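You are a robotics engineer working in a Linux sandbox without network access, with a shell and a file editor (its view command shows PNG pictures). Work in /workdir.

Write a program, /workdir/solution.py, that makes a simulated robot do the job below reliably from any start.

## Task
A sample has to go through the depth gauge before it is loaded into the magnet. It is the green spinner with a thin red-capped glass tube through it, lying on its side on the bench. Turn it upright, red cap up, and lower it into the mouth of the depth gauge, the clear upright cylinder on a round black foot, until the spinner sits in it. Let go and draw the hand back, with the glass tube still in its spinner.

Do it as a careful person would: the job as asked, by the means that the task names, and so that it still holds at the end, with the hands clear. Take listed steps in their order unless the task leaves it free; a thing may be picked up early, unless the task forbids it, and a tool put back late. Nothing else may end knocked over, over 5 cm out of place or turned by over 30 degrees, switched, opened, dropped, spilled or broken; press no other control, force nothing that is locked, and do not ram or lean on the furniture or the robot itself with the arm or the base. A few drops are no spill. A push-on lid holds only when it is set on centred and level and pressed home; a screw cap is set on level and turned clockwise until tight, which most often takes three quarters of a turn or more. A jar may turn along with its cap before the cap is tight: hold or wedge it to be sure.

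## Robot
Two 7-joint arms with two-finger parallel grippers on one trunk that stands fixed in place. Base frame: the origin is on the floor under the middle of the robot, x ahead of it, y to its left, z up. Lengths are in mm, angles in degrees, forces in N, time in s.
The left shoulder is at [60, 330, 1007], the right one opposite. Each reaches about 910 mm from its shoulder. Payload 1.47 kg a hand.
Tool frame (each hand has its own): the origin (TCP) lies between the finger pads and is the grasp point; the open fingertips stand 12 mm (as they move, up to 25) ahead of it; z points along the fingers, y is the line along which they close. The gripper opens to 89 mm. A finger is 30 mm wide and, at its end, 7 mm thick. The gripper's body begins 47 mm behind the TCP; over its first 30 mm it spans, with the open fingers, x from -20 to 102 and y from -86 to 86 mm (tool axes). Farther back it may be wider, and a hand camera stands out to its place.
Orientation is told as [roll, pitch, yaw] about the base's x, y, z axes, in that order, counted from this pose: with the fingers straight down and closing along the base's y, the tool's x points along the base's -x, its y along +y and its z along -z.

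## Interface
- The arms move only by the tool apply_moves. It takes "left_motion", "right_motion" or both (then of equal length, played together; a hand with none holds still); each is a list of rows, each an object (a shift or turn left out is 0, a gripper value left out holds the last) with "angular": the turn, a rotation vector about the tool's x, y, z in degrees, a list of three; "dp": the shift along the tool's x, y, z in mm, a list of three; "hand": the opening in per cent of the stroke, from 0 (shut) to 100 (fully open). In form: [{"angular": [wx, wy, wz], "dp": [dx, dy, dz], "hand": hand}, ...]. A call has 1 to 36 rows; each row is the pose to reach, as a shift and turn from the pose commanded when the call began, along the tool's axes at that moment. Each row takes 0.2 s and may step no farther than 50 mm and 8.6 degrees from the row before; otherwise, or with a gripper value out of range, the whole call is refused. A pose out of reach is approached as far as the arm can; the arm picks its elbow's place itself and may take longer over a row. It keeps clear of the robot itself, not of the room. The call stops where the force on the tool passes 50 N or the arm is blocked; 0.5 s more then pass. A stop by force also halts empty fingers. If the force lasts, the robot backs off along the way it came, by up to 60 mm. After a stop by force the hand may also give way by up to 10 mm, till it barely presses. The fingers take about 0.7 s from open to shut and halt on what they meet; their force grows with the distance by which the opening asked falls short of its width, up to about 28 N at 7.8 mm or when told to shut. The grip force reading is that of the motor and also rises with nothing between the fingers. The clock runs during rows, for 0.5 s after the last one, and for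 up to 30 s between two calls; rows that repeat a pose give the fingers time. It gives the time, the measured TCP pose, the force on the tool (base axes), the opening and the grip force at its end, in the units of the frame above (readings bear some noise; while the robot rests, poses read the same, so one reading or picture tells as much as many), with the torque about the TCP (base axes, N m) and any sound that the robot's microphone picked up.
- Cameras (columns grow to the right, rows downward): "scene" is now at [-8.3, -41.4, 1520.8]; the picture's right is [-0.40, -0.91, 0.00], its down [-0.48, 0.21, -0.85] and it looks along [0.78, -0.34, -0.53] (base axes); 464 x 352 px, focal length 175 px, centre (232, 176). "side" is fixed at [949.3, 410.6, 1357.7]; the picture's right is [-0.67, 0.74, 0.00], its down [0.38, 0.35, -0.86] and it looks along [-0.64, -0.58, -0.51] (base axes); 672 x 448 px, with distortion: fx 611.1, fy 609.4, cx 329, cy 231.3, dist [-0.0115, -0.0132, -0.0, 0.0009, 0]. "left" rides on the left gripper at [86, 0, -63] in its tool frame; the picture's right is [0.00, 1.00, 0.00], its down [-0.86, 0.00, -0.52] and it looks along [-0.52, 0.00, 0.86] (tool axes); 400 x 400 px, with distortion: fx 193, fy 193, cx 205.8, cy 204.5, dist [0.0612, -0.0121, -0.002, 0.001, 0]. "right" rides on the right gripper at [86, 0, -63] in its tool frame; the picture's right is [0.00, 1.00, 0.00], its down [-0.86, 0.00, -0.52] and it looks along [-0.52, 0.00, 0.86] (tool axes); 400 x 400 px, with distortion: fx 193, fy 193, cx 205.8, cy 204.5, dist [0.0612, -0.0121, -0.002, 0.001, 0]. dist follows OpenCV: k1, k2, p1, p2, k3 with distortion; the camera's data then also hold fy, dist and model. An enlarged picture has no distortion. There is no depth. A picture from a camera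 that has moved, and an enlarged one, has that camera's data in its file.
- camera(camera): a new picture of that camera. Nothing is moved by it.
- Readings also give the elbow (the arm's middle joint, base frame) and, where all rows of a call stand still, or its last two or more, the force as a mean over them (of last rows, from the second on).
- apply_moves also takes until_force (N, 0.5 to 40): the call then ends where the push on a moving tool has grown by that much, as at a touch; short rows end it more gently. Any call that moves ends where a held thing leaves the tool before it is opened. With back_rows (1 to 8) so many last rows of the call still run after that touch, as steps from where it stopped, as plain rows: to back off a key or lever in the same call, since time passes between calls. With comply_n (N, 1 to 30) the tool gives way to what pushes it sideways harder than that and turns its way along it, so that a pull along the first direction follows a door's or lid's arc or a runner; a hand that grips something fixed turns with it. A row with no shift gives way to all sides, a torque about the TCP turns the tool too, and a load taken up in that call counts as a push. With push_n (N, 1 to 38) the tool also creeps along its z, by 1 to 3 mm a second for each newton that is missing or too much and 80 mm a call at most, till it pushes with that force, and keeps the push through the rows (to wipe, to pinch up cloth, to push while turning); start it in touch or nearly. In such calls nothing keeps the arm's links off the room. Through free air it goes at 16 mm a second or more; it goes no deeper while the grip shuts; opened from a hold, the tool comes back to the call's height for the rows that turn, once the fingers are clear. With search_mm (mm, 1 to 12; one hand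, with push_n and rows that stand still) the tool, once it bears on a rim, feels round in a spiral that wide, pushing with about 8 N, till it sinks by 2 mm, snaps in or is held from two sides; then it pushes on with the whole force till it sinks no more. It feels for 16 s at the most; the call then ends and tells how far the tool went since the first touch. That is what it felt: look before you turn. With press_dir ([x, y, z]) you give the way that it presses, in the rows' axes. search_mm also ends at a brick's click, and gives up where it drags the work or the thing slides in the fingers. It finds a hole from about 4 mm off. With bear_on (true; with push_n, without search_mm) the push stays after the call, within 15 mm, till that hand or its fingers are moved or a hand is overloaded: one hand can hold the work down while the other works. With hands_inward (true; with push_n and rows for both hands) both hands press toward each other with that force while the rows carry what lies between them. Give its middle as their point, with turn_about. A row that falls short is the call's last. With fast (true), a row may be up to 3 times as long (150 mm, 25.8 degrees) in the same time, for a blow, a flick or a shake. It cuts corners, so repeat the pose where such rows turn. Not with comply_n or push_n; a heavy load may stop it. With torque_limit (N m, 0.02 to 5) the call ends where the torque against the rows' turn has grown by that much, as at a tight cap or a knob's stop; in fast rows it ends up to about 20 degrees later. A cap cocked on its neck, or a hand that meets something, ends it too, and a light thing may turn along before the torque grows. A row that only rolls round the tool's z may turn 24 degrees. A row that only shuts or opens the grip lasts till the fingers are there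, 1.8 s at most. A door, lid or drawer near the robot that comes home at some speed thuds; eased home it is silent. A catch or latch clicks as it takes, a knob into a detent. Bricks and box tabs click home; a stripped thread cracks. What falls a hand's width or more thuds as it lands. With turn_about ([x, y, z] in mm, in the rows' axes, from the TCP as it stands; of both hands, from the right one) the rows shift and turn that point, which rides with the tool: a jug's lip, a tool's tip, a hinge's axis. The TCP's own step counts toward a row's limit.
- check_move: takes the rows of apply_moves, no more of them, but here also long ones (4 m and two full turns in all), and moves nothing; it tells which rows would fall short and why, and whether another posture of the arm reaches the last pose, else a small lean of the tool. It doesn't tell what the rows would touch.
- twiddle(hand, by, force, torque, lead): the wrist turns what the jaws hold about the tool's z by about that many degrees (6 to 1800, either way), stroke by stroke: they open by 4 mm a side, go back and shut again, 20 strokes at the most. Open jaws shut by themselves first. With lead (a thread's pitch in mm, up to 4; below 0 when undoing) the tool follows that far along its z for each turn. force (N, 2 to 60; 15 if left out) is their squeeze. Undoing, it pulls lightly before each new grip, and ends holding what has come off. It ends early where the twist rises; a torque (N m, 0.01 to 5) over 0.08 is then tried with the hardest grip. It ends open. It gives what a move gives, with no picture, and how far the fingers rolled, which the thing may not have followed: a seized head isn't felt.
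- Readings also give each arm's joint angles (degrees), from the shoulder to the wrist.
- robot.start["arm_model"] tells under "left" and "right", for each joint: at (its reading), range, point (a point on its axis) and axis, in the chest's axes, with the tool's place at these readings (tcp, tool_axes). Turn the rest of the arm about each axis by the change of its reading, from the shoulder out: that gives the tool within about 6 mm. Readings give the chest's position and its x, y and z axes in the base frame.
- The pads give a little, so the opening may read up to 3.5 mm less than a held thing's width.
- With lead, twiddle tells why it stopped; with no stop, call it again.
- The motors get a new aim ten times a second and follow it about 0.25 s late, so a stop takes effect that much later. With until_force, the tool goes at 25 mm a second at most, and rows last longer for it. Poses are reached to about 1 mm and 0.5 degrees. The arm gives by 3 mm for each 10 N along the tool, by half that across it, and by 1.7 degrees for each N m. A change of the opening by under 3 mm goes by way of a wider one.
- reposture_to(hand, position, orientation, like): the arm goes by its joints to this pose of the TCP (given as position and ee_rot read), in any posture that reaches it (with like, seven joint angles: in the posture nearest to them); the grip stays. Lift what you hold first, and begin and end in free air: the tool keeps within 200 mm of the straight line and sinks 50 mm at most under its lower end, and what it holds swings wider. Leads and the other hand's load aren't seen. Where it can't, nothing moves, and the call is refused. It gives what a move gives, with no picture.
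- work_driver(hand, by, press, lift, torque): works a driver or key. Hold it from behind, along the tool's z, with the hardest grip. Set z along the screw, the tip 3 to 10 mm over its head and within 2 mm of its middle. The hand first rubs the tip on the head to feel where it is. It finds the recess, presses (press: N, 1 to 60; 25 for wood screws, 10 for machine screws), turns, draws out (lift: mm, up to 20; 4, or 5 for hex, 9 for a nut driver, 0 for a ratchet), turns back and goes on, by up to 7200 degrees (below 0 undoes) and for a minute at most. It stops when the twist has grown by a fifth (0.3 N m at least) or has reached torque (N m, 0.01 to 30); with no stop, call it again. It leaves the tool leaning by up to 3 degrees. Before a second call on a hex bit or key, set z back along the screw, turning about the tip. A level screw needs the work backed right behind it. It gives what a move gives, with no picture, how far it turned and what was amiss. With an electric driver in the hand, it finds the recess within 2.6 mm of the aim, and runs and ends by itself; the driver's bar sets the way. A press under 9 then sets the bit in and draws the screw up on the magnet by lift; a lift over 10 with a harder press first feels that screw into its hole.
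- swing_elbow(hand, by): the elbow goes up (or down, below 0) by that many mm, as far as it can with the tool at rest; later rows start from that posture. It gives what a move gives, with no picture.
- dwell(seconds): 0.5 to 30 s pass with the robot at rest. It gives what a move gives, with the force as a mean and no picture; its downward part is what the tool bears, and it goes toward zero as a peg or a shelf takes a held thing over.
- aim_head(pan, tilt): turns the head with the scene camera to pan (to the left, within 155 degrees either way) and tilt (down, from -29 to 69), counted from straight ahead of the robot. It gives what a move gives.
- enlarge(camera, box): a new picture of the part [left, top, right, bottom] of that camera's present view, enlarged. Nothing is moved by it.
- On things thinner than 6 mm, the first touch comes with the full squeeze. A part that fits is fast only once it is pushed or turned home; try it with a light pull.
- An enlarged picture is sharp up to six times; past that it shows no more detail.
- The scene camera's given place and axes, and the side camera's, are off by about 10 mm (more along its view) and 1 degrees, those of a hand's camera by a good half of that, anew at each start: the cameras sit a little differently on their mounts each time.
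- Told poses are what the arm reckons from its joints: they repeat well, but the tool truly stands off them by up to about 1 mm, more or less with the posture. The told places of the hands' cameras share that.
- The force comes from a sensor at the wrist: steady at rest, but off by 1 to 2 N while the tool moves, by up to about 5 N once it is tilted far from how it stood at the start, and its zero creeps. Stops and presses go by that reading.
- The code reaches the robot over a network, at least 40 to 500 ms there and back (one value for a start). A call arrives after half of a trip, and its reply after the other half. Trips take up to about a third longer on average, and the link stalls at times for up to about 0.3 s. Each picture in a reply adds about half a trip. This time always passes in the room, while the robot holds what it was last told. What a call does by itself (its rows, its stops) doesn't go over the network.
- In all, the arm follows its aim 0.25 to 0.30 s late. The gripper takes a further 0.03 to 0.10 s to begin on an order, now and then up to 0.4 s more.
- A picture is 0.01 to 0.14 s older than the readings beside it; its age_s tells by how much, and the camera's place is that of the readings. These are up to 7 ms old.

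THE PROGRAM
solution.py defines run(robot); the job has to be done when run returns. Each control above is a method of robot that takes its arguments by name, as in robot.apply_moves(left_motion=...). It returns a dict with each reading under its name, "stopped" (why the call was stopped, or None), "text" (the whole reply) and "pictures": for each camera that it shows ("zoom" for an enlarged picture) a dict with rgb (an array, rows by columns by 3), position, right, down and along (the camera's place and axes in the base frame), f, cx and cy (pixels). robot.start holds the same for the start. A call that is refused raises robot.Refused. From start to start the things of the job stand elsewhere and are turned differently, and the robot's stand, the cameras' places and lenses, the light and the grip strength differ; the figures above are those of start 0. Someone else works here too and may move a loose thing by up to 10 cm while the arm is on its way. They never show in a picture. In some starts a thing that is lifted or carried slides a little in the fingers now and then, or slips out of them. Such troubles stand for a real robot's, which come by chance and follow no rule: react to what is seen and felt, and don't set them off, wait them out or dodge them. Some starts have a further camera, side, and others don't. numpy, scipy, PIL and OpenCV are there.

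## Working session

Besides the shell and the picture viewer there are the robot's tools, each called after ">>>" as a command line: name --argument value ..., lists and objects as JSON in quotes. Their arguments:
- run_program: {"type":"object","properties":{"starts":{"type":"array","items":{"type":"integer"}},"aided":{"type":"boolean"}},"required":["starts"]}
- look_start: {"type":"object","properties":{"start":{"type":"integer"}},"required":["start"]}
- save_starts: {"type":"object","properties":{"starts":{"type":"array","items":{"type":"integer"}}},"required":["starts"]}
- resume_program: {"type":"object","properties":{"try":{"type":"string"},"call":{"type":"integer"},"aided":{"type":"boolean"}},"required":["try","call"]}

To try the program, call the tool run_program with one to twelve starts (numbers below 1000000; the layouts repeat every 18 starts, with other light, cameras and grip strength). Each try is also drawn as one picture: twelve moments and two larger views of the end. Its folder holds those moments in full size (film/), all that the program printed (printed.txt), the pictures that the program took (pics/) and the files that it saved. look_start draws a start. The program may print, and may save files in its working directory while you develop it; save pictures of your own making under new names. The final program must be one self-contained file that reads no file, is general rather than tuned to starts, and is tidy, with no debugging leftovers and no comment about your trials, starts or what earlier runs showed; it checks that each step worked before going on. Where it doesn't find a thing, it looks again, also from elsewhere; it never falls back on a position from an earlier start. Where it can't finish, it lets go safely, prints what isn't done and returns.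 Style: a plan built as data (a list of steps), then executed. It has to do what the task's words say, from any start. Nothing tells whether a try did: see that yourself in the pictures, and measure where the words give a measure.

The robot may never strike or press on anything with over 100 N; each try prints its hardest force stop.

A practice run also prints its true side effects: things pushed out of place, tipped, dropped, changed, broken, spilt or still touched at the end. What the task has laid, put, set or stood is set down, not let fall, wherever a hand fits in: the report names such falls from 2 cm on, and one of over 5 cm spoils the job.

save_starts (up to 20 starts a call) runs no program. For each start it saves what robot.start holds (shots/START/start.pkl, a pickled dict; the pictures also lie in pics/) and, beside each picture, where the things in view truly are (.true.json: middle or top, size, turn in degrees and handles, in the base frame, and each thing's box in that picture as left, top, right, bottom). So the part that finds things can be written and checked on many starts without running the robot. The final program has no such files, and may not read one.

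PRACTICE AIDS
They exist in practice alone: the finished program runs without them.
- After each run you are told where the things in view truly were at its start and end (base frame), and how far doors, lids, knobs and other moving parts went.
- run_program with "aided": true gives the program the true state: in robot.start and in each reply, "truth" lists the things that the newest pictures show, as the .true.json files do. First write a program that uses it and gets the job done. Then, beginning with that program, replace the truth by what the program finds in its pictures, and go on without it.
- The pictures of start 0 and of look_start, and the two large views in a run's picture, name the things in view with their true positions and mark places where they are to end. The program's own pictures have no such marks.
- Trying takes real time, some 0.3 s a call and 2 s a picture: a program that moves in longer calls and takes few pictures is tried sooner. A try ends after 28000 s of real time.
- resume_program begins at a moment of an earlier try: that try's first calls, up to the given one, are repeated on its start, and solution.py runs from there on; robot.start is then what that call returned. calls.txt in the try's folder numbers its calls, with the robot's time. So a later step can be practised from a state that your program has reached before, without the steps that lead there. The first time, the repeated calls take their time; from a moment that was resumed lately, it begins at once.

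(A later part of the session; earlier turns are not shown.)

```bash
cd /workdir && cat src/d_robot.py && cat build.sh devtail.py
```

```text
# ---------------------------------------------------------------------------- the robot

FINGERS_DOWN = np.diag([-1.0, 1.0, -1.0])  # the tool's axes from which the readings count


class Setback(Exception):
    """A step did not work."""


class Shortfall(Setback):
    """An arm could not take a pose from the posture that it was in."""


def camera_pose(picture):
    return Pose(np.asarray(picture["position"], float),
                np.column_stack([picture["right"], picture["down"], picture["along"]]))


class Eye:
    """A camera that is used through enlarged pictures, since those have no distortion."""

    def __init__(self, robot, name):
        self.robot, self.name = robot, name
        self.lens = robot.start["pictures"].get(name) or robot.camera(camera=name)["pictures"][name]
        self.size = np.array(self.lens["rgb"].shape[1::-1])
        self.centre = np.array([self.lens["cx"], self.lens["cy"]])

    def picture(self, low, high):
        box = [int(round(v)) for v in (*np.clip(low, 0, self.size), *np.clip(high, 0, self.size))]
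        return self.robot.enlarge(camera=self.name, box=box)["pictures"]["zoom"]

    def close_up(self, points, margin):
        """A view of these points and a margin in mm round them, or None where they are out of sight."""
        local = self.camera.local(points)
        if local[:, 2].min() < 20:
            return None
        scale = self.lens["f"] / local[:, 2:]
        low = np.maximum((self.centre + scale * (local[:, :2] - margin)).min(axis=0) - 2, 0)
        high = np.minimum((self.centre + scale * (local[:, :2] + margin)).max(axis=0) + 2, self.size)
        return self.view(low, high) if (high - low).min() > 10 else None


class Head(Eye):
    """The scene camera."""

    camera = None

    def aim(self, pan, tilt):
        self.robot.aim_head(pan=pan, tilt=tilt)
        self.robot.dwell(seconds=0.5)

    def view(self, low, high):
        picture = self.picture(low, high)
        self.camera = camera_pose(picture)
        return View(picture, self.camera)

    def overview(self):
        half = self.lens["f"] * np.array([0.4, 0.3])
        return self.view(self.centre - half, self.centre + half)


class Arm(Eye):
    """An arm with its gripper and camera."""

    STROKE = 89.0
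    EASY_JOINTS = [41, -33, -27, 112, -14, 98, -74]  # at rest, with the elbow up and a little outward

    def __init__(self, robot, name):
        super().__init__(robot, name)
        self.reading = robot.start
        chest = Pose(np.array(robot.start["chest position"]), np.array(robot.start["chest axes"]).T)
        self.space = Workspace(chest.place(robot.start["arm_model"][name]["point"][0]))
        self.side = np.sign(self.space.shoulder[1])
        self.rest = Pose(self.space.shoulder + [320, 0, 145], attitude(-90 * self.side, 0))
        self.lookout = Pose(self.rest.p, attitude(135 * self.side, -15))
        self.aim = self.tool  # rows count from the commanded pose, which no reading tells
        self.mount = self.told_mount = self.tool.inverse() @ camera_pose(self.lens)
        self.mount_match = 0.0

    @property
    def tool(self):
        turned = Rotation.from_euler("xyz", self.reading[f"{self.name}_ee_rot"], degrees=True).as_matrix()
        return Pose(np.array(self.reading[f"{self.name}_position"], float), turned @ FINGERS_DOWN)

    @property
    def gap(self):
        return self.reading[f"{self.name}_finger_gap"]

    @property
    def camera(self):
        return self.tool @ self.mount

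    def view(self, low, high):
        return View(self.picture(low, high), self.camera, self.tool, self.gap)

    def overview(self):
        return self.view((0, 0), self.size)

    def calibrate(self):
        """Improve the camera's pose on the tool from pictures of the wide open fingers."""
        views = [View(self.picture((left, 230), (left + 130, 360)), self.told_mount) for left in (30, 255)]
        mount, match = fit_mount(views, self.gap, self.told_mount)
        if match > max(self.mount_match, 0.7):
            self.mount, self.mount_match = mount, match

    def follow(self, poses, opening=None, **options):
        """Go through the poses; tells whether the hand got to the last without being stopped."""
        hand = {} if opening is None else {"hand": float(min(100 * opening / self.STROKE, 100))}
        for first in range(0, len(poses), 36):
            start, batch = self.aim, poses[first:first + 36]
            rows = [{"dp": start.local(pose.p).tolist(), "angular": rotvec_of(start.R.T @ pose.R).tolist(), **hand}
                    for pose in batch]
            self.reading = self.robot.apply_moves(**{f"{self.name}_motion": rows}, **options)
            self.aim = batch[-1]
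            if self.reading["stopped"]:
                way = unit(self.aim.p - start.p)
                self.aim = start.shifted(((self.tool.p - start.p) @ way) * way)
                if not self.is_at(self.aim, 2.0, 1.0):
                    self.aim = self.tool
                return False
            if not self.is_at(self.aim, 4.0, 2.0):
                self.settle(1.0)
                if not self.is_at(batch[-1], 4.0 + 0.02 * length(batch[-1].p - start.p), 2.0):
                    raise Shortfall(f"the {self.name} arm fell short of a pose")
        return True

    def travel(self, poses, **options):
        if not self.follow(poses, **options):
            raise Setback(f"the {self.name} hand was stopped ({self.reading['stopped']})")

    def is_at(self, pose, distance, angle):
        return length(self.tool.p - pose.p) < distance and length(rotvec_of(self.tool.R.T @ pose.R)) < angle

    def way(self, goals, step):
        return [pose for start, goal in zip((self.aim, *goals), goals) for pose in self.space.glide(start, goal, step)]

    def move(self, *goals, step=15.0, **options):
        self.travel(self.way(goals, step), **options)

    def touches(self, shift, step, force):
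        """Shift the hand until it meets something; tells whether it did."""
        return not self.follow(self.way([self.aim.shifted(shift)], step), until_force=force)

    def open_to(self, opening):
        self.follow([self.aim] * 2, opening)

    def settle(self, seconds=0.5):
        self.reading = self.robot.dwell(seconds=seconds)
        if not self.is_at(self.aim, 2.0, 0.8):
            self.aim = self.tool

    def unwind(self):
        """Take the easy posture at rest; on long ways the joints drift toward their limits."""
        drift = np.abs(np.subtract(self.reading[f"{self.name}_joint angles"], self.EASY_JOINTS)).max()
        if drift > 20 or not self.is_at(self.rest, 20, 3):
            turned = Rotation.from_matrix(self.rest.R @ FINGERS_DOWN).as_euler("xyz", degrees=True)
            self.robot.reposture_to(hand=self.name, position=self.rest.p.tolist(), orientation=turned.tolist(),
                                    like=self.EASY_JOINTS)
            self.aim = self.rest
            self.settle()


# ---------------------------------------------------------------------------- finding the things

def confirm_gauge(eye, foot, doubt, height_spread):
    """The place on the bench under the gauge's mouth, where close-ups show it near this guess, else None."""
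    for _ in range(3):
        view = eye.close_up(foot + FOOT[0] * np.array([direction(a) for a in range(0, 360, 30)]), doubt + 8)
        if view is None:
            return None
        guess, (foot, match) = foot, fit_gauge(view, foot, doubt, height_spread)
        shift = length(np.cross(foot - guess, unit(guess - view.camera.p)))
        if match > 0.45 and shift < doubt / 2:
            mouth, match = fit_mouth(view, foot)
            return mouth - MOUTH * UP if match > 0.7 and view.shows(mouth) else foot
        if match < 0.25:
            return None
    return None


def confirm_sample(eye, sample, doubt, spread):
    """The sample's pose where close-ups show it near this guess, else None."""
    for _ in range(3):
        view = eye.close_up(sample.at(np.array([STEM[1], HEAD[2], CAP_TOP[2] + sample.slide])), doubt + 11)
        if view is None:
            return None
        guess, (sample, match) = sample, fit_sample(view, sample, doubt, spread)
        shift = length(np.cross(sample.middle - guess.middle, unit(guess.middle - view.camera.p)))
        shares = list(match.values())
        if len(shares) < 2 or np.mean(shares) < 0.17:
            return None
        if min(shares) > 0.35 and np.mean(shares) > 0.55 and shift < doubt / 2:
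            return sample
    return None


def first_found(findings):
    return next((thing for thing in findings if thing is not None), None)
#!/bin/sh
cd /workdir; cat src/*.py > solution.py; [ "$1" = dev ] && cat devtail.py $2 >> solution.py; python -c "import solution" && wc -l solution.py


# ======== development logging (not part of the final program)
import pickle as _pk, time as _time, traceback as _tb
np.set_printoptions(precision=2, suppress=True, linewidth=250)
_L=[]; _PICS=[]; _T={}; _S={}
def _log(*a): _L.append(' '.join(str(x) for x in a))
def _note(o):
    t=o.get('truth')
    if t is None: return
    if isinstance(t,dict): t=t['things']
    for x in t:
        if 'centre' in x:
            if x['name']=='tube cap' and x['centre'][1]>300: continue
            _T[x['name']]=np.array(x['centre'],float)
        elif x['name']=='depth gauge': _T['goal']=np.array(x['top'],float)
class _Robot:
    def __init__(s,r): s._r=r; s.start=r.start; s.Refused=r.Refused; _note(r.start); _S.update(r.start)
    def __getattr__(s,name):
        def f(**k):
            o=getattr(s._r,name)(**k); _note(o)
            if 'left_position' in o:
                _S.update(o); h='left' if 'left_motion' in k or k.get('hand')=='left' else 'right'
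                rows=k.get(h+'_motion',[])
                _log('   ',o['time_s'],name,h,len(rows),{a:b for a,b in k.items() if not a.endswith('motion')},np.array(rows[-1]['dp']) if rows else '',rows[-1].get('hand','') if rows else '','->',o[h+'_position'],'J',[round(j) for j in o[h+'_joint angles']],'F',o[h+'_contact_force'],'gap',o[h+'_finger_gap'],[l[:150] for l in o['text'].split('\n') if not l.startswith(('left','right','chest','head','time','truth'))],_T.get('loaded spinner',''))
            for n,p in o.get('pictures',{}).items():
                _PICS.append(dict(n=len(_PICS),k=k,pic=p,s={a:b for a,b in _S.items() if a not in('pictures','truth')},t=dict(_T)))
            return o
        return f
def _wrap():
    g=globals(); fg,fs,fm=fit_gauge,fit_sample,fit_mount
    def fit_gauge_(view,guess,doubt,hs):
        r=fg(view,guess,doubt,hs); _PICS[-1].update(kind='G',cam=(view.camera.p,view.camera.R),guess=guess,doubt=doubt,spread=hs,out=r[0],match=r[1])
        _log('      G#%d'%(len(_PICS)-1),guess,'->',r[0],round(r[1],2),'err',(r[0]-_T['goal']+[0,0,81]) if 'goal' in _T else ''); return r
    def fit_sample_(view,guess,doubt,sp):
        r=fs(view,guess,doubt,sp); s=r[0]; _PICS[-1].update(kind='S',cam=(view.camera.p,view.camera.R),guess=(guess.middle,guess.axis,guess.slide),doubt=doubt,spread=sp,out=(s.middle,s.axis,s.slide),match=r[1])
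        h=s.moved(view.tool.inverse()) if view.tool is not None and view.gap<30 else None
        _log('      S#%d'%(len(_PICS)-1),guess.middle,'->',s.middle,s.axis,round(s.slide,1),{k:round(v,2) for k,v in r[1].items()},'err',(s.middle-_T['loaded spinner']) if 'loaded spinner' in _T else '',*(('held',h.middle,round(bearing([h.axis[0],-h.axis[2]]),1)) if h else ())); return r
    def fit_mount_(views,gap,guess):
        r=fm(views,gap,guess); _log('      M#%d'%(len(_PICS)-1),r[0].p-guess.p,rotvec_of(r[0].R@guess.R.T),round(r[1],2)); return r
    fo=fit_mouth
    def fit_mouth_(view,foot):
        r=fo(view,foot); _log('      mouth',r[0]-foot,round(r[1],2),view.shows(r[0])); return r
    g.update(fit_mouth=fit_mouth_,fit_gauge=fit_gauge_,fit_sample=fit_sample_,fit_mount=fit_mount_)
    ca=Clutter.add
    def add(self,view,foot,sample):
        ca(self,view,foot,sample); im=np.clip(view.rgb[...,::-1]*190,0,255); b=self.views[-1][1]; im[b<.5]*=[.6,.6,1.2]
        _PICS.append(dict(n=len(_PICS),k={},pic=dict(rgb=np.clip(im[...,::-1],0,255).astype(np.uint8)),clutter=True)); _log('      C#%d'%(len(_PICS)-1))
    Clutter.add=add
    se=Arm.settle
    def settle(self,seconds=0.5):
        a=self.aim; se(self,seconds); _log('      sync %.1f %.2f'%(length(a.p-self.tool.p),length(rotvec_of(a.R.T@self.tool.R))))
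    Arm.settle=settle
    bg=Job.best_grip
    def best_grip(self,arms):
        for a in arms:
            _log('      costs',a.name,{i:round(c) for i,g in enumerate(GRIPS) for c in [self.grip_cost(a,g,self.sample)] if c<1e9},[(round(float(a.space.clearance(P,self.sample,g.opening,self.foot)),1),round(float(self.crowding(P.place(hand_points(g.opening)))),3)) for g in GRIPS[:3] for P in [a.space.gripping(g,self.sample,self.foot[2])]])
        return bg(self,arms)
    Job.best_grip=best_grip
    def w(st):
        def act(job):
            _log('STEP',st.name); t=_time.process_time()
            try: st.action(job)
            finally: _log('  cpu %.1f'%(_time.process_time()-t),job.arm.name,job.grip,'foot',job.foot,'stretch %.0f'%job.arm.space.stretch(job.arm.tool),'low %.1f'%job.arm.tool.place(hand_points(job.arm.gap))[:,2].min(),'height %.1f'%job.height() if job.held else '')
        return Step(st.name,act,st.retry,st.tries,st.only_if,st.then)
    PLAN[:]=[w(s) for s in PLAN]
    import builtins
    def pr(*a): _log('PRINT',*a); builtins.print(*a)
    g['print']=pr
_run=run
def run(robot):
    _wrap()
    try: _run(_Robot(robot))
    except Exception: _log(_tb.format_exc()); raise
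    finally:
        open('mylog.txt','w').write('\n'.join(_L)+'\n'); _pk.dump(_PICS,open('log.pkl','wb'))
```

```bash
cd /workdir && cat src/a_geometry.py src/c_planning.py
```

```text
"""Stand the loaded NMR spinner upright in the depth gauge.

The spinner is gripped by its head with the hand camera on the side of the red cap, so that
the one camera later sees both the held sample and the gauge's foot between the fingers.
Lengths are in mm, angles in degrees, forces in N.
"""
from contextlib import suppress
from dataclasses import dataclass, replace
from itertools import product
from typing import Callable

import cv2
import numpy as np
from scipy.ndimage import gaussian_filter1d, map_coordinates, uniform_filter1d
from scipy.spatial.transform import Rotation

UP = np.array([0.0, 0.0, 1.0])
FLAT = np.array([1.0, 1.0, 0.0])

# Round parts as (radius, from, to) along their axis: the sample's count from the middle of
# the spinner toward the cap, the gauge's from the bench upward.
STEM = (8.4, -36.9, 13.0)
HEAD = (12.5, 13.0, 37.0)
BAND = (12.64, 21.35, 31.25)
TUBE = (2.5, -105.0, 73.0)
CAP_NECK = (3.23, 67.15, 72.0)
CAP_TOP = (4.18, 72.0, 76.05)
FOOT = (35.8, 0.0, 11.3)
COLUMN = (19.0, 12.0, 131.0)
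HANGING = HEAD[2] - CAP_NECK[1]  # the slide of a loose tube that hangs by its cap


# ---------------------------------------------------------------------------- geometry

def unit(v):
    v = np.asarray(v, float)
    return v / np.maximum(np.linalg.norm(v, axis=-1, keepdims=True), 1e-9)


def length(v):
    return np.linalg.norm(v, axis=-1)


def turn(rotvec):
    return Rotation.from_rotvec(rotvec, degrees=True).as_matrix()


def rotvec_of(matrix):
    return Rotation.from_matrix(matrix).as_rotvec(degrees=True)


def bearing(v):
    return np.degrees(np.arctan2(v[1], v[0]))


def direction(angle):
    return np.array([np.cos(np.radians(angle)), np.sin(np.radians(angle)), 0.0])


def angle_between(a, b):
    return np.degrees(np.arccos(np.clip(unit(a) @ unit(b), -1, 1)))


@dataclass(frozen=True)
class Pose:
    """A frame: its origin, and its axes as columns."""
    p: np.ndarray
    R: np.ndarray

    def __matmul__(self, other):
        return Pose(self.p + self.R @ other.p, self.R @ other.R)

    def inverse(self):
        return Pose(-self.R.T @ self.p, self.R.T)

    def place(self, points):
        return np.asarray(points, float) @ self.R.T + self.p

    def local(self, points):
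        return (np.asarray(points, float) - self.p) @ self.R

    def shifted(self, by):
        return Pose(self.p + by, self.R)


@dataclass(frozen=True)
class Sample:
    """The spinner's middle, its axis toward the cap, and how far the tube is pushed up in it."""
    middle: np.ndarray
    axis: np.ndarray
    slide: float = 0.0

    def at(self, along):
        return self.middle + np.multiply.outer(along, self.axis)

    def moved(self, pose):
        return Sample(pose.place(self.middle), pose.R @ self.axis, self.slide)

    @property
    def stands(self):
        return self.axis[2] > 0.7

    @property
    def sagged(self):
        """The sample with its tube as low as it may get; a tube that has shifted is loose."""
        return replace(self, slide=HANGING) if abs(self.slide) > 2 else self


def lying(place, heading, bench, slide=0.0):
    """The sample as it rests on the bench: on its head and the end of its stem."""
    return Sample(place * FLAT + (bench + 11.4) * UP, unit(direction(heading) + 0.078 * UP), slide)


def bedded(sample, eye, bench):
    """A sample that seems to lie flat, moved along the line of sight onto the bench."""
    flat, ray = lying(sample.middle, bearing(sample.axis), bench), sample.middle - eye
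    rise = flat.middle[2] - sample.middle[2]
    if abs(rise) > 10 or angle_between(sample.axis, flat.axis) > 3:
        return sample
    return Sample(sample.middle + rise / ray[2] * ray, flat.axis, sample.slide)


def fingertip(gap):
    """How far the fingertips stand ahead of the TCP; they swing on links of 55 mm."""
    return np.sqrt(55.0 ** 2 - (gap / 2 - 9.0) ** 2) - 30.05



# ---------------------------------------------------------------------------- poses of a hand

STRETCH_LIMIT = 638.0  # of 649 from the shoulder to the wrist, with the elbow straight
HEADING_LIMIT = 168.0  # how far the wrist rolls the camera away from pointing outward
MOUTH = COLUMN[2]
SEATED = MOUTH - HEAD[1]  # heights of the spinner's middle over the bench
ON_RIM = MOUTH - STEM[1]
TIP_AT_MOUTH = MOUTH - TUBE[1]
HEADROOM = 15.0


def attitude(heading, pitch, roll=0.0):
    """The tool's axes with the camera toward heading, and pitched up from pointing down."""
    return Rotation.from_euler("ZXY", [heading, roll, -pitch], degrees=True).as_matrix() @ np.diag([1.0, -1.0, -1.0])


def hand_points(gap):
    """Points that fill the gripper and its camera, in the tool's frame."""
    tip, pad = fingertip(gap), gap / 2
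    finger = np.array([[[-15, pad, tip - 19], [15, pad + 7, tip]],
                       [[-15, pad, tip - 38], [15, pad + 14, tip - 19]],
                       [[-18, pad, -95], [18, pad + 42, tip - 38]]])
    body = [[[-40, -55, -170], [40, 55, -77]], [[20, -25, -110], [105, 25, -47]]]
    boxes = np.concatenate([finger, finger * [1, -1, 1], body])
    shares = np.stack(np.meshgrid(*[np.linspace(0, 1, 6)] * 3), -1).reshape(-1, 3)
    return (boxes[:, :1] + shares * (boxes[:, 1:] - boxes[:, :1])).reshape(-1, 3)


def sample_points(sample):
    return sample.at(np.linspace(TUBE[1], CAP_TOP[2], 19) + sample.slide)


def gauge_clearance(points, foot):
    radius, height = length((points - foot) * FLAT), points[:, 2] - foot[2]
    return min(np.maximum(radius - part[0], height - part[2]).min() for part in (FOOT, COLUMN))


def placing(held, target, forward):
    """The pose that brings the held sample onto the target, with the fingers pointing about forward."""
    def frame(axis, ahead):
        side = unit(np.cross(axis, ahead))
        return np.column_stack([np.cross(side, axis), side, axis])

    R = frame(target.axis, forward) @ frame(held.axis, [0, 0, 1]).T
    return Pose(target.middle - R @ held.middle, R)


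@dataclass(frozen=True)
class Grip:
    along: float  # where the fingertips cross the spinner
    lean: float  # of the hand toward the cap
    camera: int = 1  # on the cap's side (1) or on the other (-1)
    tilt: float = 0.0  # of the hand round the sample toward the shoulder

    @property
    def width(self):
        return 2 * (HEAD if self.along > 0 else STEM)[0]

    @property
    def opening(self):
        return self.width + 9

    def pose(self, sample, toward, bench):
        """The pose that takes this grip from the given side, as deep as the bench allows."""
        out = unit(toward - (toward @ sample.axis) * sample.axis)
        cos, sin = direction(self.lean)[:2]
        x, z = self.camera * (cos * sample.axis - sin * out), -sin * sample.axis - cos * out
        R = np.column_stack([x, np.cross(z, x), z])
        crossing = sample.at(self.along)
        room = crossing[2] - np.abs(R[2]) @ [15, self.opening / 2 + 7, 0] - bench - 1.2
        depth = min(11.0, room / max(out[2], 0.01))
        return Pose(crossing - depth * out - fingertip(self.width) * z, R)


# The first ones can go on to the gauge; the others serve to lay the sample in a better place.
GRIPS = [Grip(along, lean) for along in (30, 34, 38) for lean in (17, 12)] + [
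    Grip(along - 0.2 * lean, lean, camera, tilt) for along, tilt in ((25, 0), (-14, 0), (25, 12), (25, 20))
    for lean in (0, 20, -20, 45, -45) for camera in (1, -1) if lean * camera < 30]


class Workspace:
    """The poses and ways that are open to one arm."""

    def __init__(self, shoulder):
        self.shoulder = shoulder

    def outward(self, place):
        return unit((place - self.shoulder) * FLAT)

    def angles(self, pose):
        """Heading, pitch and roll, with the heading counted the way round that the wrist can go."""
        heading, roll, pitch = Rotation.from_matrix(pose.R @ attitude(0, 0)).as_euler("ZXY", degrees=True)
        outward = bearing(pose.p - self.shoulder)
        return np.array([outward + (heading - outward + 180) % 360 - 180, -pitch, roll])

    def stretch(self, pose):
        """From the shoulder to the wrist, which is 247 mm behind the TCP and 76 mm off its axis."""
        x, y, z = pose.local(self.shoulder)
        return np.hypot(np.hypot(x, y) - 76, z + 247)

    def reaches(self, pose, margin=0.0):
        twist = self.angles(pose)[0] - bearing(pose.p - self.shoulder)
        return self.stretch(pose) + margin <= STRETCH_LIMIT and abs(twist) + margin <= HEADING_LIMIT

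    def drawn_in(self, pose, ease=0.0):
        """The pose, brought toward the shoulder as far as the arm needs it."""
        for _ in range(5):
            pose = pose.shifted(-max(self.stretch(pose) + ease - STRETCH_LIMIT, 0) * self.outward(pose.p))
        return pose

    def backed_off(self, pose, distance=50.0):
        return self.drawn_in(pose.shifted(-distance * pose.R[:, 2]))

    def raised(self, pose, points, level, ease=0.0):
        """The pose, lifted until these points of the tool's frame are all over the level."""
        return self.drawn_in(pose.shifted(max(level - pose.place(points)[:, 2].min(), 0) * UP), ease)

    def glide(self, start, goal, step, adjust=lambda pose, share: pose):
        """The poses that lead from start to goal in rows of at most step mm and 8 degrees."""
        first, last, count = self.angles(start), self.angles(goal), 1
        while True:
            poses = [adjust(Pose(start.p + share * (goal.p - start.p), attitude(*first + share * (last - first))), share)
                     for share in np.linspace(0, 1, count + 1)]
            excess = max(max(length(b.p - a.p) / step, length(rotvec_of(a.R.T @ b.R)) / 8)
                         for a, b in zip(poses, poses[1:]))
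            if excess <= 1 or count > 500:
                return poses[1:]
            count = int(count * excess) + 1

    def flight(self, start, goal, points, level, step):
        """The way up from start and across to over the goal, with the points kept over the level."""
        def leg(a, b):
            ease = min(30.0, length(self.angles(a) - self.angles(b)) / 2)
            return self.glide(a, b, step, lambda pose, share: self.raised(pose, points, level, ease * np.sin(np.pi * share)))

        top, end = self.raised(start, points, level), self.raised(goal, points, level)
        first, last = self.angles(top), self.angles(end)
        stops = [top, end]
        if abs(last[1] - first[1]) > 30:  # the heading changes only while the hand points down, or the wrist flips
            heading = (last if last[1] > first[1] else first)[0]
            halfway = Pose((top.p + end.p) / 2, attitude(heading, *(first + last)[1:] / 2))
            stops.insert(1, self.raised(halfway, points, level, 20))
        return self.glide(start, top, min(step, 20)) + [pose for a, b in zip(stops, stops[1:]) for pose in leg(a, b)]

    def looking(self, target, heading, pitch):
        """A pose whose camera has the target 300 mm ahead, well clear of the fingers."""
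        R = attitude(heading, pitch)
        return Pose(target - R @ [-40, 0, 210], R)

    def gripping(self, grip, sample, bench):
        """A lying sample is taken from above, a standing one from the shoulder's side."""
        inward = -self.outward(sample.middle)
        if sample.stands:
            return grip.pose(sample, inward, bench)
        beside = np.cross(UP, sample.axis)
        return grip.pose(sample, UP + np.tan(np.radians(grip.tilt)) * np.sign(beside @ inward) * beside, bench)

    def upright(self, held, foot, height):
        """The pose that stands the held sample over the gauge, with its middle at that height."""
        return placing(held, Sample(foot + height * UP, UP), self.outward(foot))

    def can_insert(self, held, foot, margin=0.0):
        """Whether a sample is held firmly by its head, and so that it gets into the gauge in the camera's sight."""
        lean, tip = bearing([held.axis[0], -held.axis[2]]), fingertip(2 * HEAD[0])
        lower_corner = (np.array([-15, 0, tip]) - held.middle) @ held.axis
        return (7 < lean < 36 and 3 < lower_corner < 32 and held.at(HEAD[2])[2] < tip - 4
                and self.reaches(self.upright(held, foot, TIP_AT_MOUTH - held.slide + HEADROOM / 2), margin))

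    def clearance(self, pose, sample, opening, foot):
        """How near the hand comes to the gauge on its way to this pose, and the sample on its way up."""
        hand = hand_points(opening)
        top = self.raised(pose, hand, foot[2] + MOUTH + HEADROOM)
        ready = self.backed_off(pose)
        gaps = [gauge_clearance(a.shifted(share * (b.p - a.p)).place(hand), foot)
                for a, b in ((pose, ready), (ready, top), (pose, top)) for share in (0, 0.25, 0.5, 0.75)]
        if not sample.stands:
            gaps += [gauge_clearance(sample_points(sample) + share * (top.p - pose.p), foot) - HEAD[0]
                     for share in (0.3, 0.6, 0.9)]
        return min(gaps)


class Clutter:
    """Where other things may stand: wherever none of the views sees through to the bare bench."""

    def __init__(self):
        self.views = []

    def add(self, view, foot, sample):
        bare = bare_bench(view, foot[2], [foot, sample.middle])
        known = [(point, HEAD[0] + 14) for point in sample_points(sample)] + [(foot + 5 * UP, FOOT[0] + 12)]
        known += [(foot + height * UP, COLUMN[0] + 6) for height in np.linspace(20, MOUTH, 12)]
        for point, radius in known:
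            depth = view.camera.local(point)[2]
            if depth > 50:
                cv2.circle(bare, tuple(int(v) for v in view.project(point)), int(radius * view.f / depth) + 1, 1, -1)
        self.views.append((view, bare))

    def free(self, points):
        """Which of these points were seen with nothing but the bench behind them."""
        return np.any([(view.read(bare, points[None])[0] > 0.5) & view.shows(points) for view, bare in self.views], axis=0)

    def share(self, points):
        """The share of these points that may lie in something."""
        shown = np.sum([view.shows(points) for view, _ in self.views], axis=0)
        return np.mean((shown >= 2) & ~self.free(points))
```

```bash
cd /workdir && cat src/b_vision.py; cat tmp/drops2.py; cat lg.sh; ls runs 2>/dev/null | tail -3; ls
```

```text
# ---------------------------------------------------------------------------- pictures

def ramp(x, low, high):
    return np.clip((x - low) / (high - low), 0, 1).astype(np.float32)


class View:
    """An undistorted picture, with the bench's grey scaled to one, and the pose of its camera.

    A hand's view also knows the tool's pose and opening, to tell what the fingers hide.
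    """

    def __init__(self, picture, camera, tool=None, gap=None):
        self.camera, self.tool, self.gap = camera, tool, gap
        self.f = picture["f"]
        self.centre = np.array([picture["cx"], picture["cy"]]) - 0.5
        rgb = np.asarray(picture["rgb"], np.float32)
        pixels = rgb[::4, ::4].reshape(-1, 3)
        level = pixels.min(axis=1)
        white = np.median(pixels[level >= np.percentile(level, 75)], axis=0)
        self.rgb = rgb / np.maximum(white, 1)
        self.size = np.array(rgb.shape[1::-1])
        r, g, b = np.moveaxis(cv2.GaussianBlur(self.rgb, (0, 0), 0.7), 2, 0)
        total = r + g + b + 0.15
        self.masks = {
            "dark": ramp(np.log(total / 3), 0.3, -2.2),
            "red": ramp((r - g) / total, 0.08, 0.20) * ramp((b - g) / total, -0.06, -0.02),
            "green": ramp((g - b) / total, 0.0, 0.16) * ramp((g - r) / total, -0.03, 0.01),
            "lime": ramp((g - b) / total, 0.06, 0.14) * ramp((g - r) / total, 0.0, 0.04),
        }

    def project(self, points):
        local = self.camera.local(points)
        return self.centre + self.f * local[..., :2] / np.maximum(local[..., 2:], 1.0)

    def rays(self, pixels):
        xy = (pixels - self.centre) / self.f
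        return unit(np.concatenate([xy, np.ones_like(xy[..., :1])], axis=-1) @ self.camera.R.T)

    def shows(self, points):
        """Which points lie in the picture and not behind the gripper."""
        pixels = self.project(points)
        seen = np.all((pixels > 4) & (pixels < self.size - 5), axis=-1)
        if self.tool is not None:
            eye = self.tool.local(self.camera.p)
            ray = self.tool.local(points) - eye
            fingers = (self.gap / 2 - 0.7, fingertip(self.gap) + 1)
            for face, (beside, behind) in ((15.0, fingers), (-15.0, fingers), (25.0, (-1.0, -46.3))):
                share = (face - eye[0]) / np.minimum(ray[..., 0], -1e-6)
                cross = eye + share[..., None] * ray
                seen &= ~((share < 1) & (np.abs(cross[..., 1]) > beside) & (cross[..., 2] < behind))
        return seen

    def read(self, image, points, outside=0.0):
        """The image's values where a two-dimensional array of points appears."""
        pixels = np.clip(self.project(points), -9, 9000).astype(np.float32)
        return cv2.remap(image, pixels, None, cv2.INTER_LINEAR, borderValue=outside)

    def edges(self, colour, points, normals, reach):
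        """Rays to where the colour ends near these outline points, and which were found."""
        pixels = self.project(points)
        across = unit(self.project(points + 0.1 * normals) - pixels)
        steps = np.arange(-reach - 3, reach + 3.01, 0.5)
        where = (pixels[:, None] + steps[:, None] * across[:, None]).transpose(2, 0, 1)[::-1]
        profile = np.stack([map_coordinates(self.rgb[..., c], where, order=1, mode="nearest") for c in range(3)], -1)
        if colour in ("red", "green"):
            profile -= 0.7 * profile.mean(axis=-1, keepdims=True)
        slope = length(gaussian_filter1d(profile, 1.6, axis=1, order=1))
        if colour == "clear":
            drop = 30 * length(gaussian_filter1d(profile, 3.0, axis=1, order=1))[:, 6:-6]
        else:
            mask = uniform_filter1d(map_coordinates(self.masks[colour], where, order=1, mode="nearest"), 5, axis=1)
            drop = np.maximum(mask[:, 2:-10] - mask[:, 10:-2], 0)
        rows = np.arange(len(points))
        best = np.argmax(drop * slope[:, 6:-6] * (1 - 0.3 * np.abs(steps[6:-6]) / reach), axis=1)
        found = drop[rows, best] > 0.1
        peak = best + 4 + np.argmax(slope[rows[:, None], best[:, None] + np.arange(4, 9)], axis=1)
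        before, top, after = (slope[rows, peak + k] for k in (-1, 0, 1))
        offset = steps[peak] + np.clip(0.25 * (after - before) / np.maximum(2 * top - before - after, 1e-6), -0.5, 0.5)
        return self.rays(pixels + offset[:, None] * across), found


# ---------------------------------------------------------------------------- outlines
# An outline is a list of (colour, points, outward normals, which points are in sight).

def edge_of(eye, points, tangents, outward, rounding=0.0):
    normals = unit(np.cross(tangents, points - eye))
    normals *= np.sign(np.sum(normals * outward, axis=-1, keepdims=True))
    return points + rounding * normals, normals


class Lathe:
    """The edges that round parts on one axis show to an eye."""

    def __init__(self, eye, origin, axis):
        self.eye, self.origin, self.axis = eye, origin, axis
        self.height = (eye - origin) @ axis
        self.offset = eye - origin - self.height * axis
        self.front = unit(self.offset)
        self.beside = np.cross(axis, self.front)

    def spokes(self, angles):
        return np.outer(np.cos(angles), self.front) + np.outer(np.sin(angles), self.beside)

    def rim(self, colour, radius, along, end, rounding=0.0, count=48, arc=None):
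        """The rim at a part's upper (end 1) or lower (end -1) end; with arc, its near side only."""
        angles = np.linspace(-np.pi, np.pi, count, endpoint=False)
        spokes = self.spokes(angles)
        core = self.origin + (along - end * rounding) * self.axis + (radius - rounding) * spokes
        wall_in_sight = np.cos(angles) * length(self.offset) > radius
        if arc is None:
            seen, outward = wall_in_sight != (end * (self.height - along) > 0), spokes + end * self.axis
        else:
            seen, outward = wall_in_sight & (np.abs(angles) < np.radians(arc)), end * self.axis
        return (colour, *edge_of(self.eye, core, np.cross(self.axis, spokes), outward, rounding), seen)

    def flanks(self, colour, radius, start, stop, count):
        angle = np.arccos(min(radius / max(length(self.offset), 1e-6), 1.0))
        spokes = self.spokes(np.repeat([-angle, angle], count))
        along = np.tile(np.linspace(start, stop, count), 2)
        points = self.origin + np.outer(along, self.axis) + radius * spokes
        return colour, points, spokes, np.full(2 * count, angle > 0)

    def behind(self, edge, part, margin):
        """The edge without those of its points that the part hides."""
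        colour, points, normals, seen = edge
        ray = points - self.eye
        rise = ray @ self.axis + 1e-9
        sideways = ray - np.outer(rise, self.axis)
        ends = (np.array([[part[1] - margin], [part[2] + margin]]) - self.height) / rise
        enter, leave = np.maximum(ends.min(axis=0), 0), np.minimum(ends.max(axis=0), 1)
        nearest = np.clip(-(sideways @ self.offset) / np.sum(sideways ** 2, axis=1), enter, leave)
        hidden = (enter < leave) & (length(self.offset + nearest[:, None] * sideways) < part[0] + margin)
        return colour, points, normals, seen & ~hidden


def sample_outline(sample, eye):
    body = Lathe(eye, sample.middle, sample.axis)
    tube = Lathe(eye, sample.at(sample.slide), sample.axis)
    small = [
        body.flanks("green", STEM[0], STEM[1] + 3, STEM[2] - 4, 16),
        body.rim("green", STEM[0], STEM[1], -1, 2.4),
        tube.rim("red", CAP_TOP[0], CAP_TOP[2], 1),
        tube.flanks("red", CAP_TOP[0], CAP_TOP[1] + 0.7, CAP_TOP[2] - 0.7, 3),
        tube.behind(tube.flanks("red", CAP_NECK[0], CAP_NECK[1] + 0.7, CAP_NECK[2] - 0.7, 4), CAP_TOP, 0.2),
        tube.behind(tube.rim("red", CAP_NECK[0], CAP_NECK[1], -1, count=32), CAP_TOP, 0.2),
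    ]
    band = [body.rim("dark", BAND[0], BAND[1], -1, count=72, arc=60),
            body.rim("dark", BAND[0], BAND[2], 1, count=72, arc=60)]
    return [body.behind(edge, HEAD, 0.7) for edge in small] + band


def gauge_outline(foot, eye):
    """The foot's rims. Its wall looks pale at a grazing angle; there the upper rim is the edge."""
    gauge = Lathe(eye, foot, UP)
    upper = gauge.rim("dark", FOOT[0], FOOT[2], 1, 0.65, count=120)
    lower = gauge.rim("dark", FOOT[0], FOOT[1], -1, 1.2, count=120)
    facing = np.sum(unit((upper[1] - foot) * FLAT) * unit(eye - upper[1]), axis=1)
    return [(*upper[:3], facing < 0.28), (*lower[:3], facing > 0.35)]


def column_outline(foot, mouth, eye):
    """The clear column's flanks and the near side of its top."""
    column = Lathe(eye, foot, unit(mouth - foot))
    return [column.rim("clear", COLUMN[0], length(mouth - foot), 1, count=160, arc=75),
            column.flanks("clear", COLUMN[0], 70, COLUMN[2] - 5, 20)]


def finger_outline(gap, eye):
    """The straight edges of both fingers, in the tool's frame."""
    lines = [  # from, to (across the finger, out from its pad, ahead of its tip), outward
        ((-14.42, -0.04, -7), (-14.42, -0.04, -36), (-1, -1, 0)),
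        ((-9, -0.05, -1.31), (9, -0.05, -1.31), (0, -1, 1)),
        ((15.23, 3.5, -1.51), (15.23, 6.0, -1.51), (1, 0, 1)),
        ((16.09, 6.88, -5), (16.09, 6.88, -15), (1, 1, 0)),
        ((8.14, 13.77, -21), (8.14, 13.83, -38), (1, 1, 0)),
    ]
    outline = []
    for side in (-1, 1):
        mirror = np.array([1.0, side, 1.0])
        for start, stop, outward in lines:
            points = (np.linspace(start, stop, 20) + [0, gap / 2, fingertip(gap)]) * mirror
            edge = edge_of(eye, points, points[-1] - points[0], outward * mirror)
            outline.append(("dark", *edge, np.ones(len(points), bool)))
    return outline


def fit_outline(views, model, spread, reaches):
    """Fit a model's outline to the edges in the views.

    model(x, view) gives the camera's pose and the outline for the parameters x, which are
    expected within spread of zero. Edges are sought within each of reaches (pixels) in turn.
    Returns x and, for each colour in sight, the share of its outline that lies on an edge.
    """
    spread = np.asarray(spread, float)
    x = np.zeros(len(spread))

    def errors(values, matches):
        result = []
        for view, found in zip(views, matches):
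            camera, outline = model(values, view)
            for (_, points, normals, _), (index, rays) in zip(outline, found):
                miss = rays @ camera.R.T - unit(points[index] - camera.p)
                result.append(view.f * np.sum(normals[index] * miss, axis=1))
        return np.concatenate(result)

    for reach in reaches:
        matches, colours, sought = [], [], {}
        for view in views:
            view.camera, outline = model(x, view)
            matches.append([])
            for colour, points, normals, seen in outline:
                index = np.flatnonzero(seen & view.shows(points))
                rays, found = view.edges(colour, points[index], normals[index], reach)
                matches[-1].append((index[found], rays[found] @ view.camera.R))
                colours += [colour] * int(found.sum())
                sought[colour] = sought.get(colour, 0) + len(index)
        start = errors(x, matches)
        slopes = np.stack([(errors(x + step, matches) - start) / 0.01 for step in 0.01 * np.eye(len(x))], axis=1)
        miss = start
        for scale in np.geomspace(reach, max(reach / 8, 0.5), 8):
            weighted = slopes.T / (1 + (miss / scale) ** 2) ** 2
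            change = -np.linalg.solve(weighted @ slopes + np.diag(spread ** -2), weighted @ start + x / spread ** 2)
            miss = start + slopes @ change
        x = x + change
    on_edge = [colour for colour, error in zip(colours, miss) if abs(error) < 1.2]
    return x, {colour: on_edge.count(colour) / count for colour, count in sought.items() if count >= 12}


def reaches_for(view, point, doubt):
    """Search ranges that close in from a doubt in mm at that point."""
    widest = np.clip(doubt * view.f / length(point - view.camera.p), 4, 70)
    return np.round(np.geomspace(widest, 2.5, 6))


def fit_sample(view, guess, doubt, spread):
    """Refine a sample's pose. spread: along its axis, sideways, up; its yaw, its pitch; the tube's slide."""
    reference = UP if abs(guess.axis[2]) < 0.9 else view.camera.p - guess.middle
    side = unit(np.cross(reference, guess.axis))
    frame = np.stack([guess.axis, side, np.cross(guess.axis, side)])

    def sample(x):
        axis = unit(guess.axis + np.radians(x[3:5]) @ frame[1:])
        return Sample(guess.at(25.0) + x[:3] @ frame - 25.0 * axis, axis, guess.slide + x[5])

    x, match = fit_outline([view], lambda x, v: (v.camera, sample_outline(sample(x), v.camera.p)),
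                           spread, reaches_for(view, guess.middle, doubt))
    return sample(x), match


def fit_gauge(view, guess, doubt, height_spread):
    """Refine the place of the gauge's foot."""
    x, match = fit_outline([view], lambda x, v: (v.camera, gauge_outline(guess + x, v.camera.p)),
                           [50, 50, height_spread], reaches_for(view, guess, doubt))
    return guess + x, match.get("dark", 0)


def fit_mouth(view, foot):
    """Where the gauge's mouth appears; a slight error in the camera's tilt sets it off from over the foot."""
    guess = foot + COLUMN[2] * UP
    x, match = fit_outline([view], lambda x, v: (v.camera, column_outline(foot, guess + x, v.camera.p)),
                           [1.0, 1.0, 0.01], reaches_for(view, guess, 1.5))
    return guess + x, match.get("clear", 0)


def fit_mount(views, gap, guess):
    """Find a hand camera's true pose on its tool from how it sees the fingers."""
    def mount(x):
        return Pose(guess.p + x[:3], turn(x[3:]) @ guess.R)

    x, match = fit_outline(views, lambda x, v: (mount(x), finger_outline(gap, mount(x).p)),
                           [20, 20, 20, 1.2, 1.2, 1.2], [70, 45, 25, 12, 6, 3, 3])
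    return mount(x), match.get("dark", 0)


# ---------------------------------------------------------------------------- searching
# A view is searched as a plan: resampled on a level grid, where things have their true size.

CELL = 2.0
GRID = np.stack(np.meshgrid(np.arange(300, 1100, CELL), np.arange(-700, 700, CELL), [0.0], indexing="ij"), -1)[:, :, 0]


def ring(inner, outer):
    """A filter that averages a plan over a ring."""
    span = np.arange(-round(outer / CELL), round(outer / CELL) + 1) * CELL
    radius = np.hypot(*np.meshgrid(span, span))
    inside = (radius >= inner) & (radius <= outer)
    return (inside / inside.sum()).astype(np.float32)


def gauge_candidates(view, levels):
    """Places of dark discs of the foot's size on a bench at one of these levels, best first."""
    peaks = []
    for level in levels:
        cells = GRID + (level + 8) * UP
        plan = np.where(view.shows(cells), view.read(np.minimum(view.masks["dark"], 0.6), cells), np.float32(0.3))
        score = cv2.filter2D(plan, -1, ring(22, 33)) - cv2.filter2D(plan, -1, ring(44, 54))
        for _ in range(3):
            cell = np.unravel_index(np.argmax(score), score.shape)
            peaks.append((score[cell], GRID[cell] + level * UP))
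            cv2.circle(score, (int(cell[1]), int(cell[0])), 25, 0, -1)
    places = []
    for score, place in sorted(peaks, key=lambda peak: -peak[0]):
        eye = view.camera.p
        if score > 0.15 and all(angle_between(place - eye, other - eye) > 2 for other in places):
            places.append(place)
    return places[:5]


def blobs(plan, smallest, largest):
    """The cells of each patch in a plan whose area (square mm) lies between the bounds."""
    count, labels, stats, _ = cv2.connectedComponentsWithStats(plan.astype(np.uint8))
    return [GRID[labels == k] for k in range(1, count) if smallest <= stats[k, cv2.CC_STAT_AREA] * CELL ** 2 <= largest]


def sample_candidates(view, bench):
    """Lying samples: green bars of the stem's size with a red spot in line, best first."""
    stems = blobs(view.read(view.masks["lime"], GRID + (bench + 10) * UP) > 0.5, 250, 2200)
    caps = blobs(view.read(view.masks["red"], GRID + (bench + 17) * UP) > 0.2, 8, 400)
    found = []
    for stem in stems:
        middle = stem.mean(axis=0)
        long_way = np.linalg.svd(stem - middle, full_matrices=False)[2][0]
        for cap in caps:
            span = cap.mean(axis=0) - middle
            slide = length(span) - 83
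            if HANGING - 8 < slide < 90 and abs(unit(span) @ long_way) > 0.9:
                guess = lying(middle + 12 * unit(span), bearing(span), bench, slide if abs(slide) > 6 else 0.0)
                found.append((abs(slide), guess))
        found += [(100, lying(middle + 12 * way, bearing(way), bench)) for way in (long_way, -long_way)]
    return [sample for _, sample in sorted(found, key=lambda item: item[0])][:5]


def bare_bench(view, bench, near):
    """The pixels of plain grey that hang together with the bench round the given places."""
    smooth = np.log(cv2.GaussianBlur(view.rgb, (0, 0), 1.2) + 0.03)
    seeds = np.concatenate([place * FLAT + bench * UP + 60 * np.array([direction(a) for a in range(0, 360, 15)])
                            for place in near])
    seeds = np.round(view.project(seeds[view.shows(seeds)])).astype(int)[:, ::-1]
    if not len(seeds):
        return np.zeros(smooth.shape[:2], np.float32)
    smooth -= np.median(smooth[tuple(seeds.T)], axis=0)
    grey = smooth.mean(axis=2)
    plain = (np.hypot(*np.gradient(grey)) < 0.035) & (np.ptp(smooth, axis=2) < 0.085) & (grey > -0.6)
    plain = cv2.erode(plain.astype(np.uint8), np.ones((3, 3), np.uint8))
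    labels = cv2.connectedComponents(plain, connectivity=4)[1]
    votes = np.bincount(labels[tuple(seeds.T)])
    bare = np.isin(labels, np.flatnonzero(votes >= 3)) & (labels > 0)
    return cv2.dilate(bare.astype(np.float32), np.ones((5, 5), np.uint8))


# forced slips at random moments after the lift
_rng=None; _st=dict(n=0,armed=True,count=None); CYCLES=6
_fo=Arm.follow
def _follow(self,poses,opening=None,**o):
    if _st['count'] is not None and opening is None:
        if _st['count']<len(poses):
            k=_st['count']; _st['count']=None
            if k and not _fo(self,poses[:k],**o): return False
            if self.gap>20:
                _log('TEST drop',self.tool.p,'pitch',self.space.angles(self.tool)[1])
                _fo(self,[self.aim]*2,30); self.settle(1); _fo(self,[self.aim]*2,15); self.settle(); self.reading['stopped']='forced slip'
                return False
            poses=poses[k:]
        else: _st['count']-=len(poses)
    return _fo(self,poses,opening,**o)
Arm.follow=_follow
def _arm(self):
    global _rng
    if _rng is None: _rng=np.random.default_rng(int(abs(self.foot[0]*1e4))%100000)
    _st['count']=int(_rng.integers(*RANGE)); _st['n']+=1
    _log('TEST at',_T.get('loaded spinner'),'slide',self.held.slide)
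RANGE=(6,13)
i=[s.action for s in PLAN].index(Job.turn_upright)
PLAN.insert(i,Step('arm',_arm,CLEAR,20,lambda j:_st['n']<CYCLES))
MOST_DETOURS=12
import builtins
builtins.print=lambda *a,**k:None
#!/bin/sh
# compact log view
sed -e 's/apply_moves//; s/ J \[[^]]*\]//; s/  */ /g; s/stopped in row \([0-9]*\) ([a-z]* hand): the force on the tool changed[^"]*/TOUCH \1/; s/ err *$//; s/\(\.[0-9][0-9]\)[0-9]*/\1/g' -e "s/'green': //; s/'red': //; s/'dark': //; s/'until_force': /uf/; s/ {} / /; s/ \[\] *$//" runs/$1/mylog.txt | grep -v "^ cpu\|^ mouth\|^ sync"
017_start4
017_start6
017_start7
build.sh
bundle.py
clut.py
dev.py
devtail.py
ed.py
jl.py
js.py
lg.sh
lib0.py
lib1.py
mont.py
pics
rep.py
runs
sh.py
shots
showlog.py
solution.py
src
src_v1
start0
summ.py
t1.py
t2.py
t3.py
t4.py
t5.py
t6.py
t7.py
tmp
view.py
```

```bash
cd /workdir && ./lg.sh 017_start1 | grep -n "STEP\|PRINT\|TEST" | tail -50
```

```text
216:STEP measure the gauge and the sample from close by
229:STEP choose a hand and a grip
232:STEP reach for the spinner
245:STEP grip the spinner
247:STEP lift the sample
249:STEP see how the sample sits in the fingers
252:STEP arm
253:TEST at [599. 18. 842.] slide -2.15
254:STEP turn the sample upright over the gauge
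256:TEST drop [582.1 34.6 991. ] pitch -5.80
261:PRINT Could not turn the sample upright over the gauge: the right hand was stopped (forced slip).
265:STEP measure the gauge and the sample from close by
280:STEP choose a hand and a grip
283:STEP reach for the spinner
296:STEP grip the spinner
298:STEP lift the sample
300:STEP see how the sample sits in the fingers
303:STEP arm
304:TEST at [578. -1. 841.] slide 26.77
305:STEP turn the sample upright over the gauge
307:TEST drop [ 584.8 25.6 1001.5] pitch -3.10
312:PRINT Could not turn the sample upright over the gauge: the right hand was stopped (forced slip).
316:STEP measure the gauge and the sample from close by
329:STEP choose a hand and a grip
332:STEP reach for the spinner
345:STEP grip the spinner
347:STEP lift the sample
349:STEP see how the sample sits in the fingers
352:STEP turn the sample upright over the gauge
355:STEP lead the tube into the gauge's mouth
373:STEP lower the spinner into its seat
381:PRINT Could not lower the spinner into its seat: the spinner did not go down into its seat.
383:STEP see how the sample sits in the fingers
386:STEP turn the sample upright over the gauge
389:STEP lead the tube into the gauge's mouth
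398:STEP lower the spinner into its seat
406:PRINT Could not lower the spinner into its seat: the spinner did not go down into its seat.
408:STEP see how the sample sits in the fingers
411:STEP turn the sample upright over the gauge
414:STEP lead the tube into the gauge's mouth
423:STEP lower the spinner into its seat
435:PRINT Could not lower the spinner into its seat: the spinner did not go down into its seat.
437:STEP see how the sample sits in the fingers
440:STEP turn the sample upright over the gauge
443:STEP lead the tube into the gauge's mouth
452:STEP lower the spinner into its seat
472:STEP let go
475:STEP check that the spinner sits in the gauge with its tube
479:STEP draw the hand back
482:PRINT Done: the spinner sits upright in the depth gauge with its tube, and the hands are clear.
```

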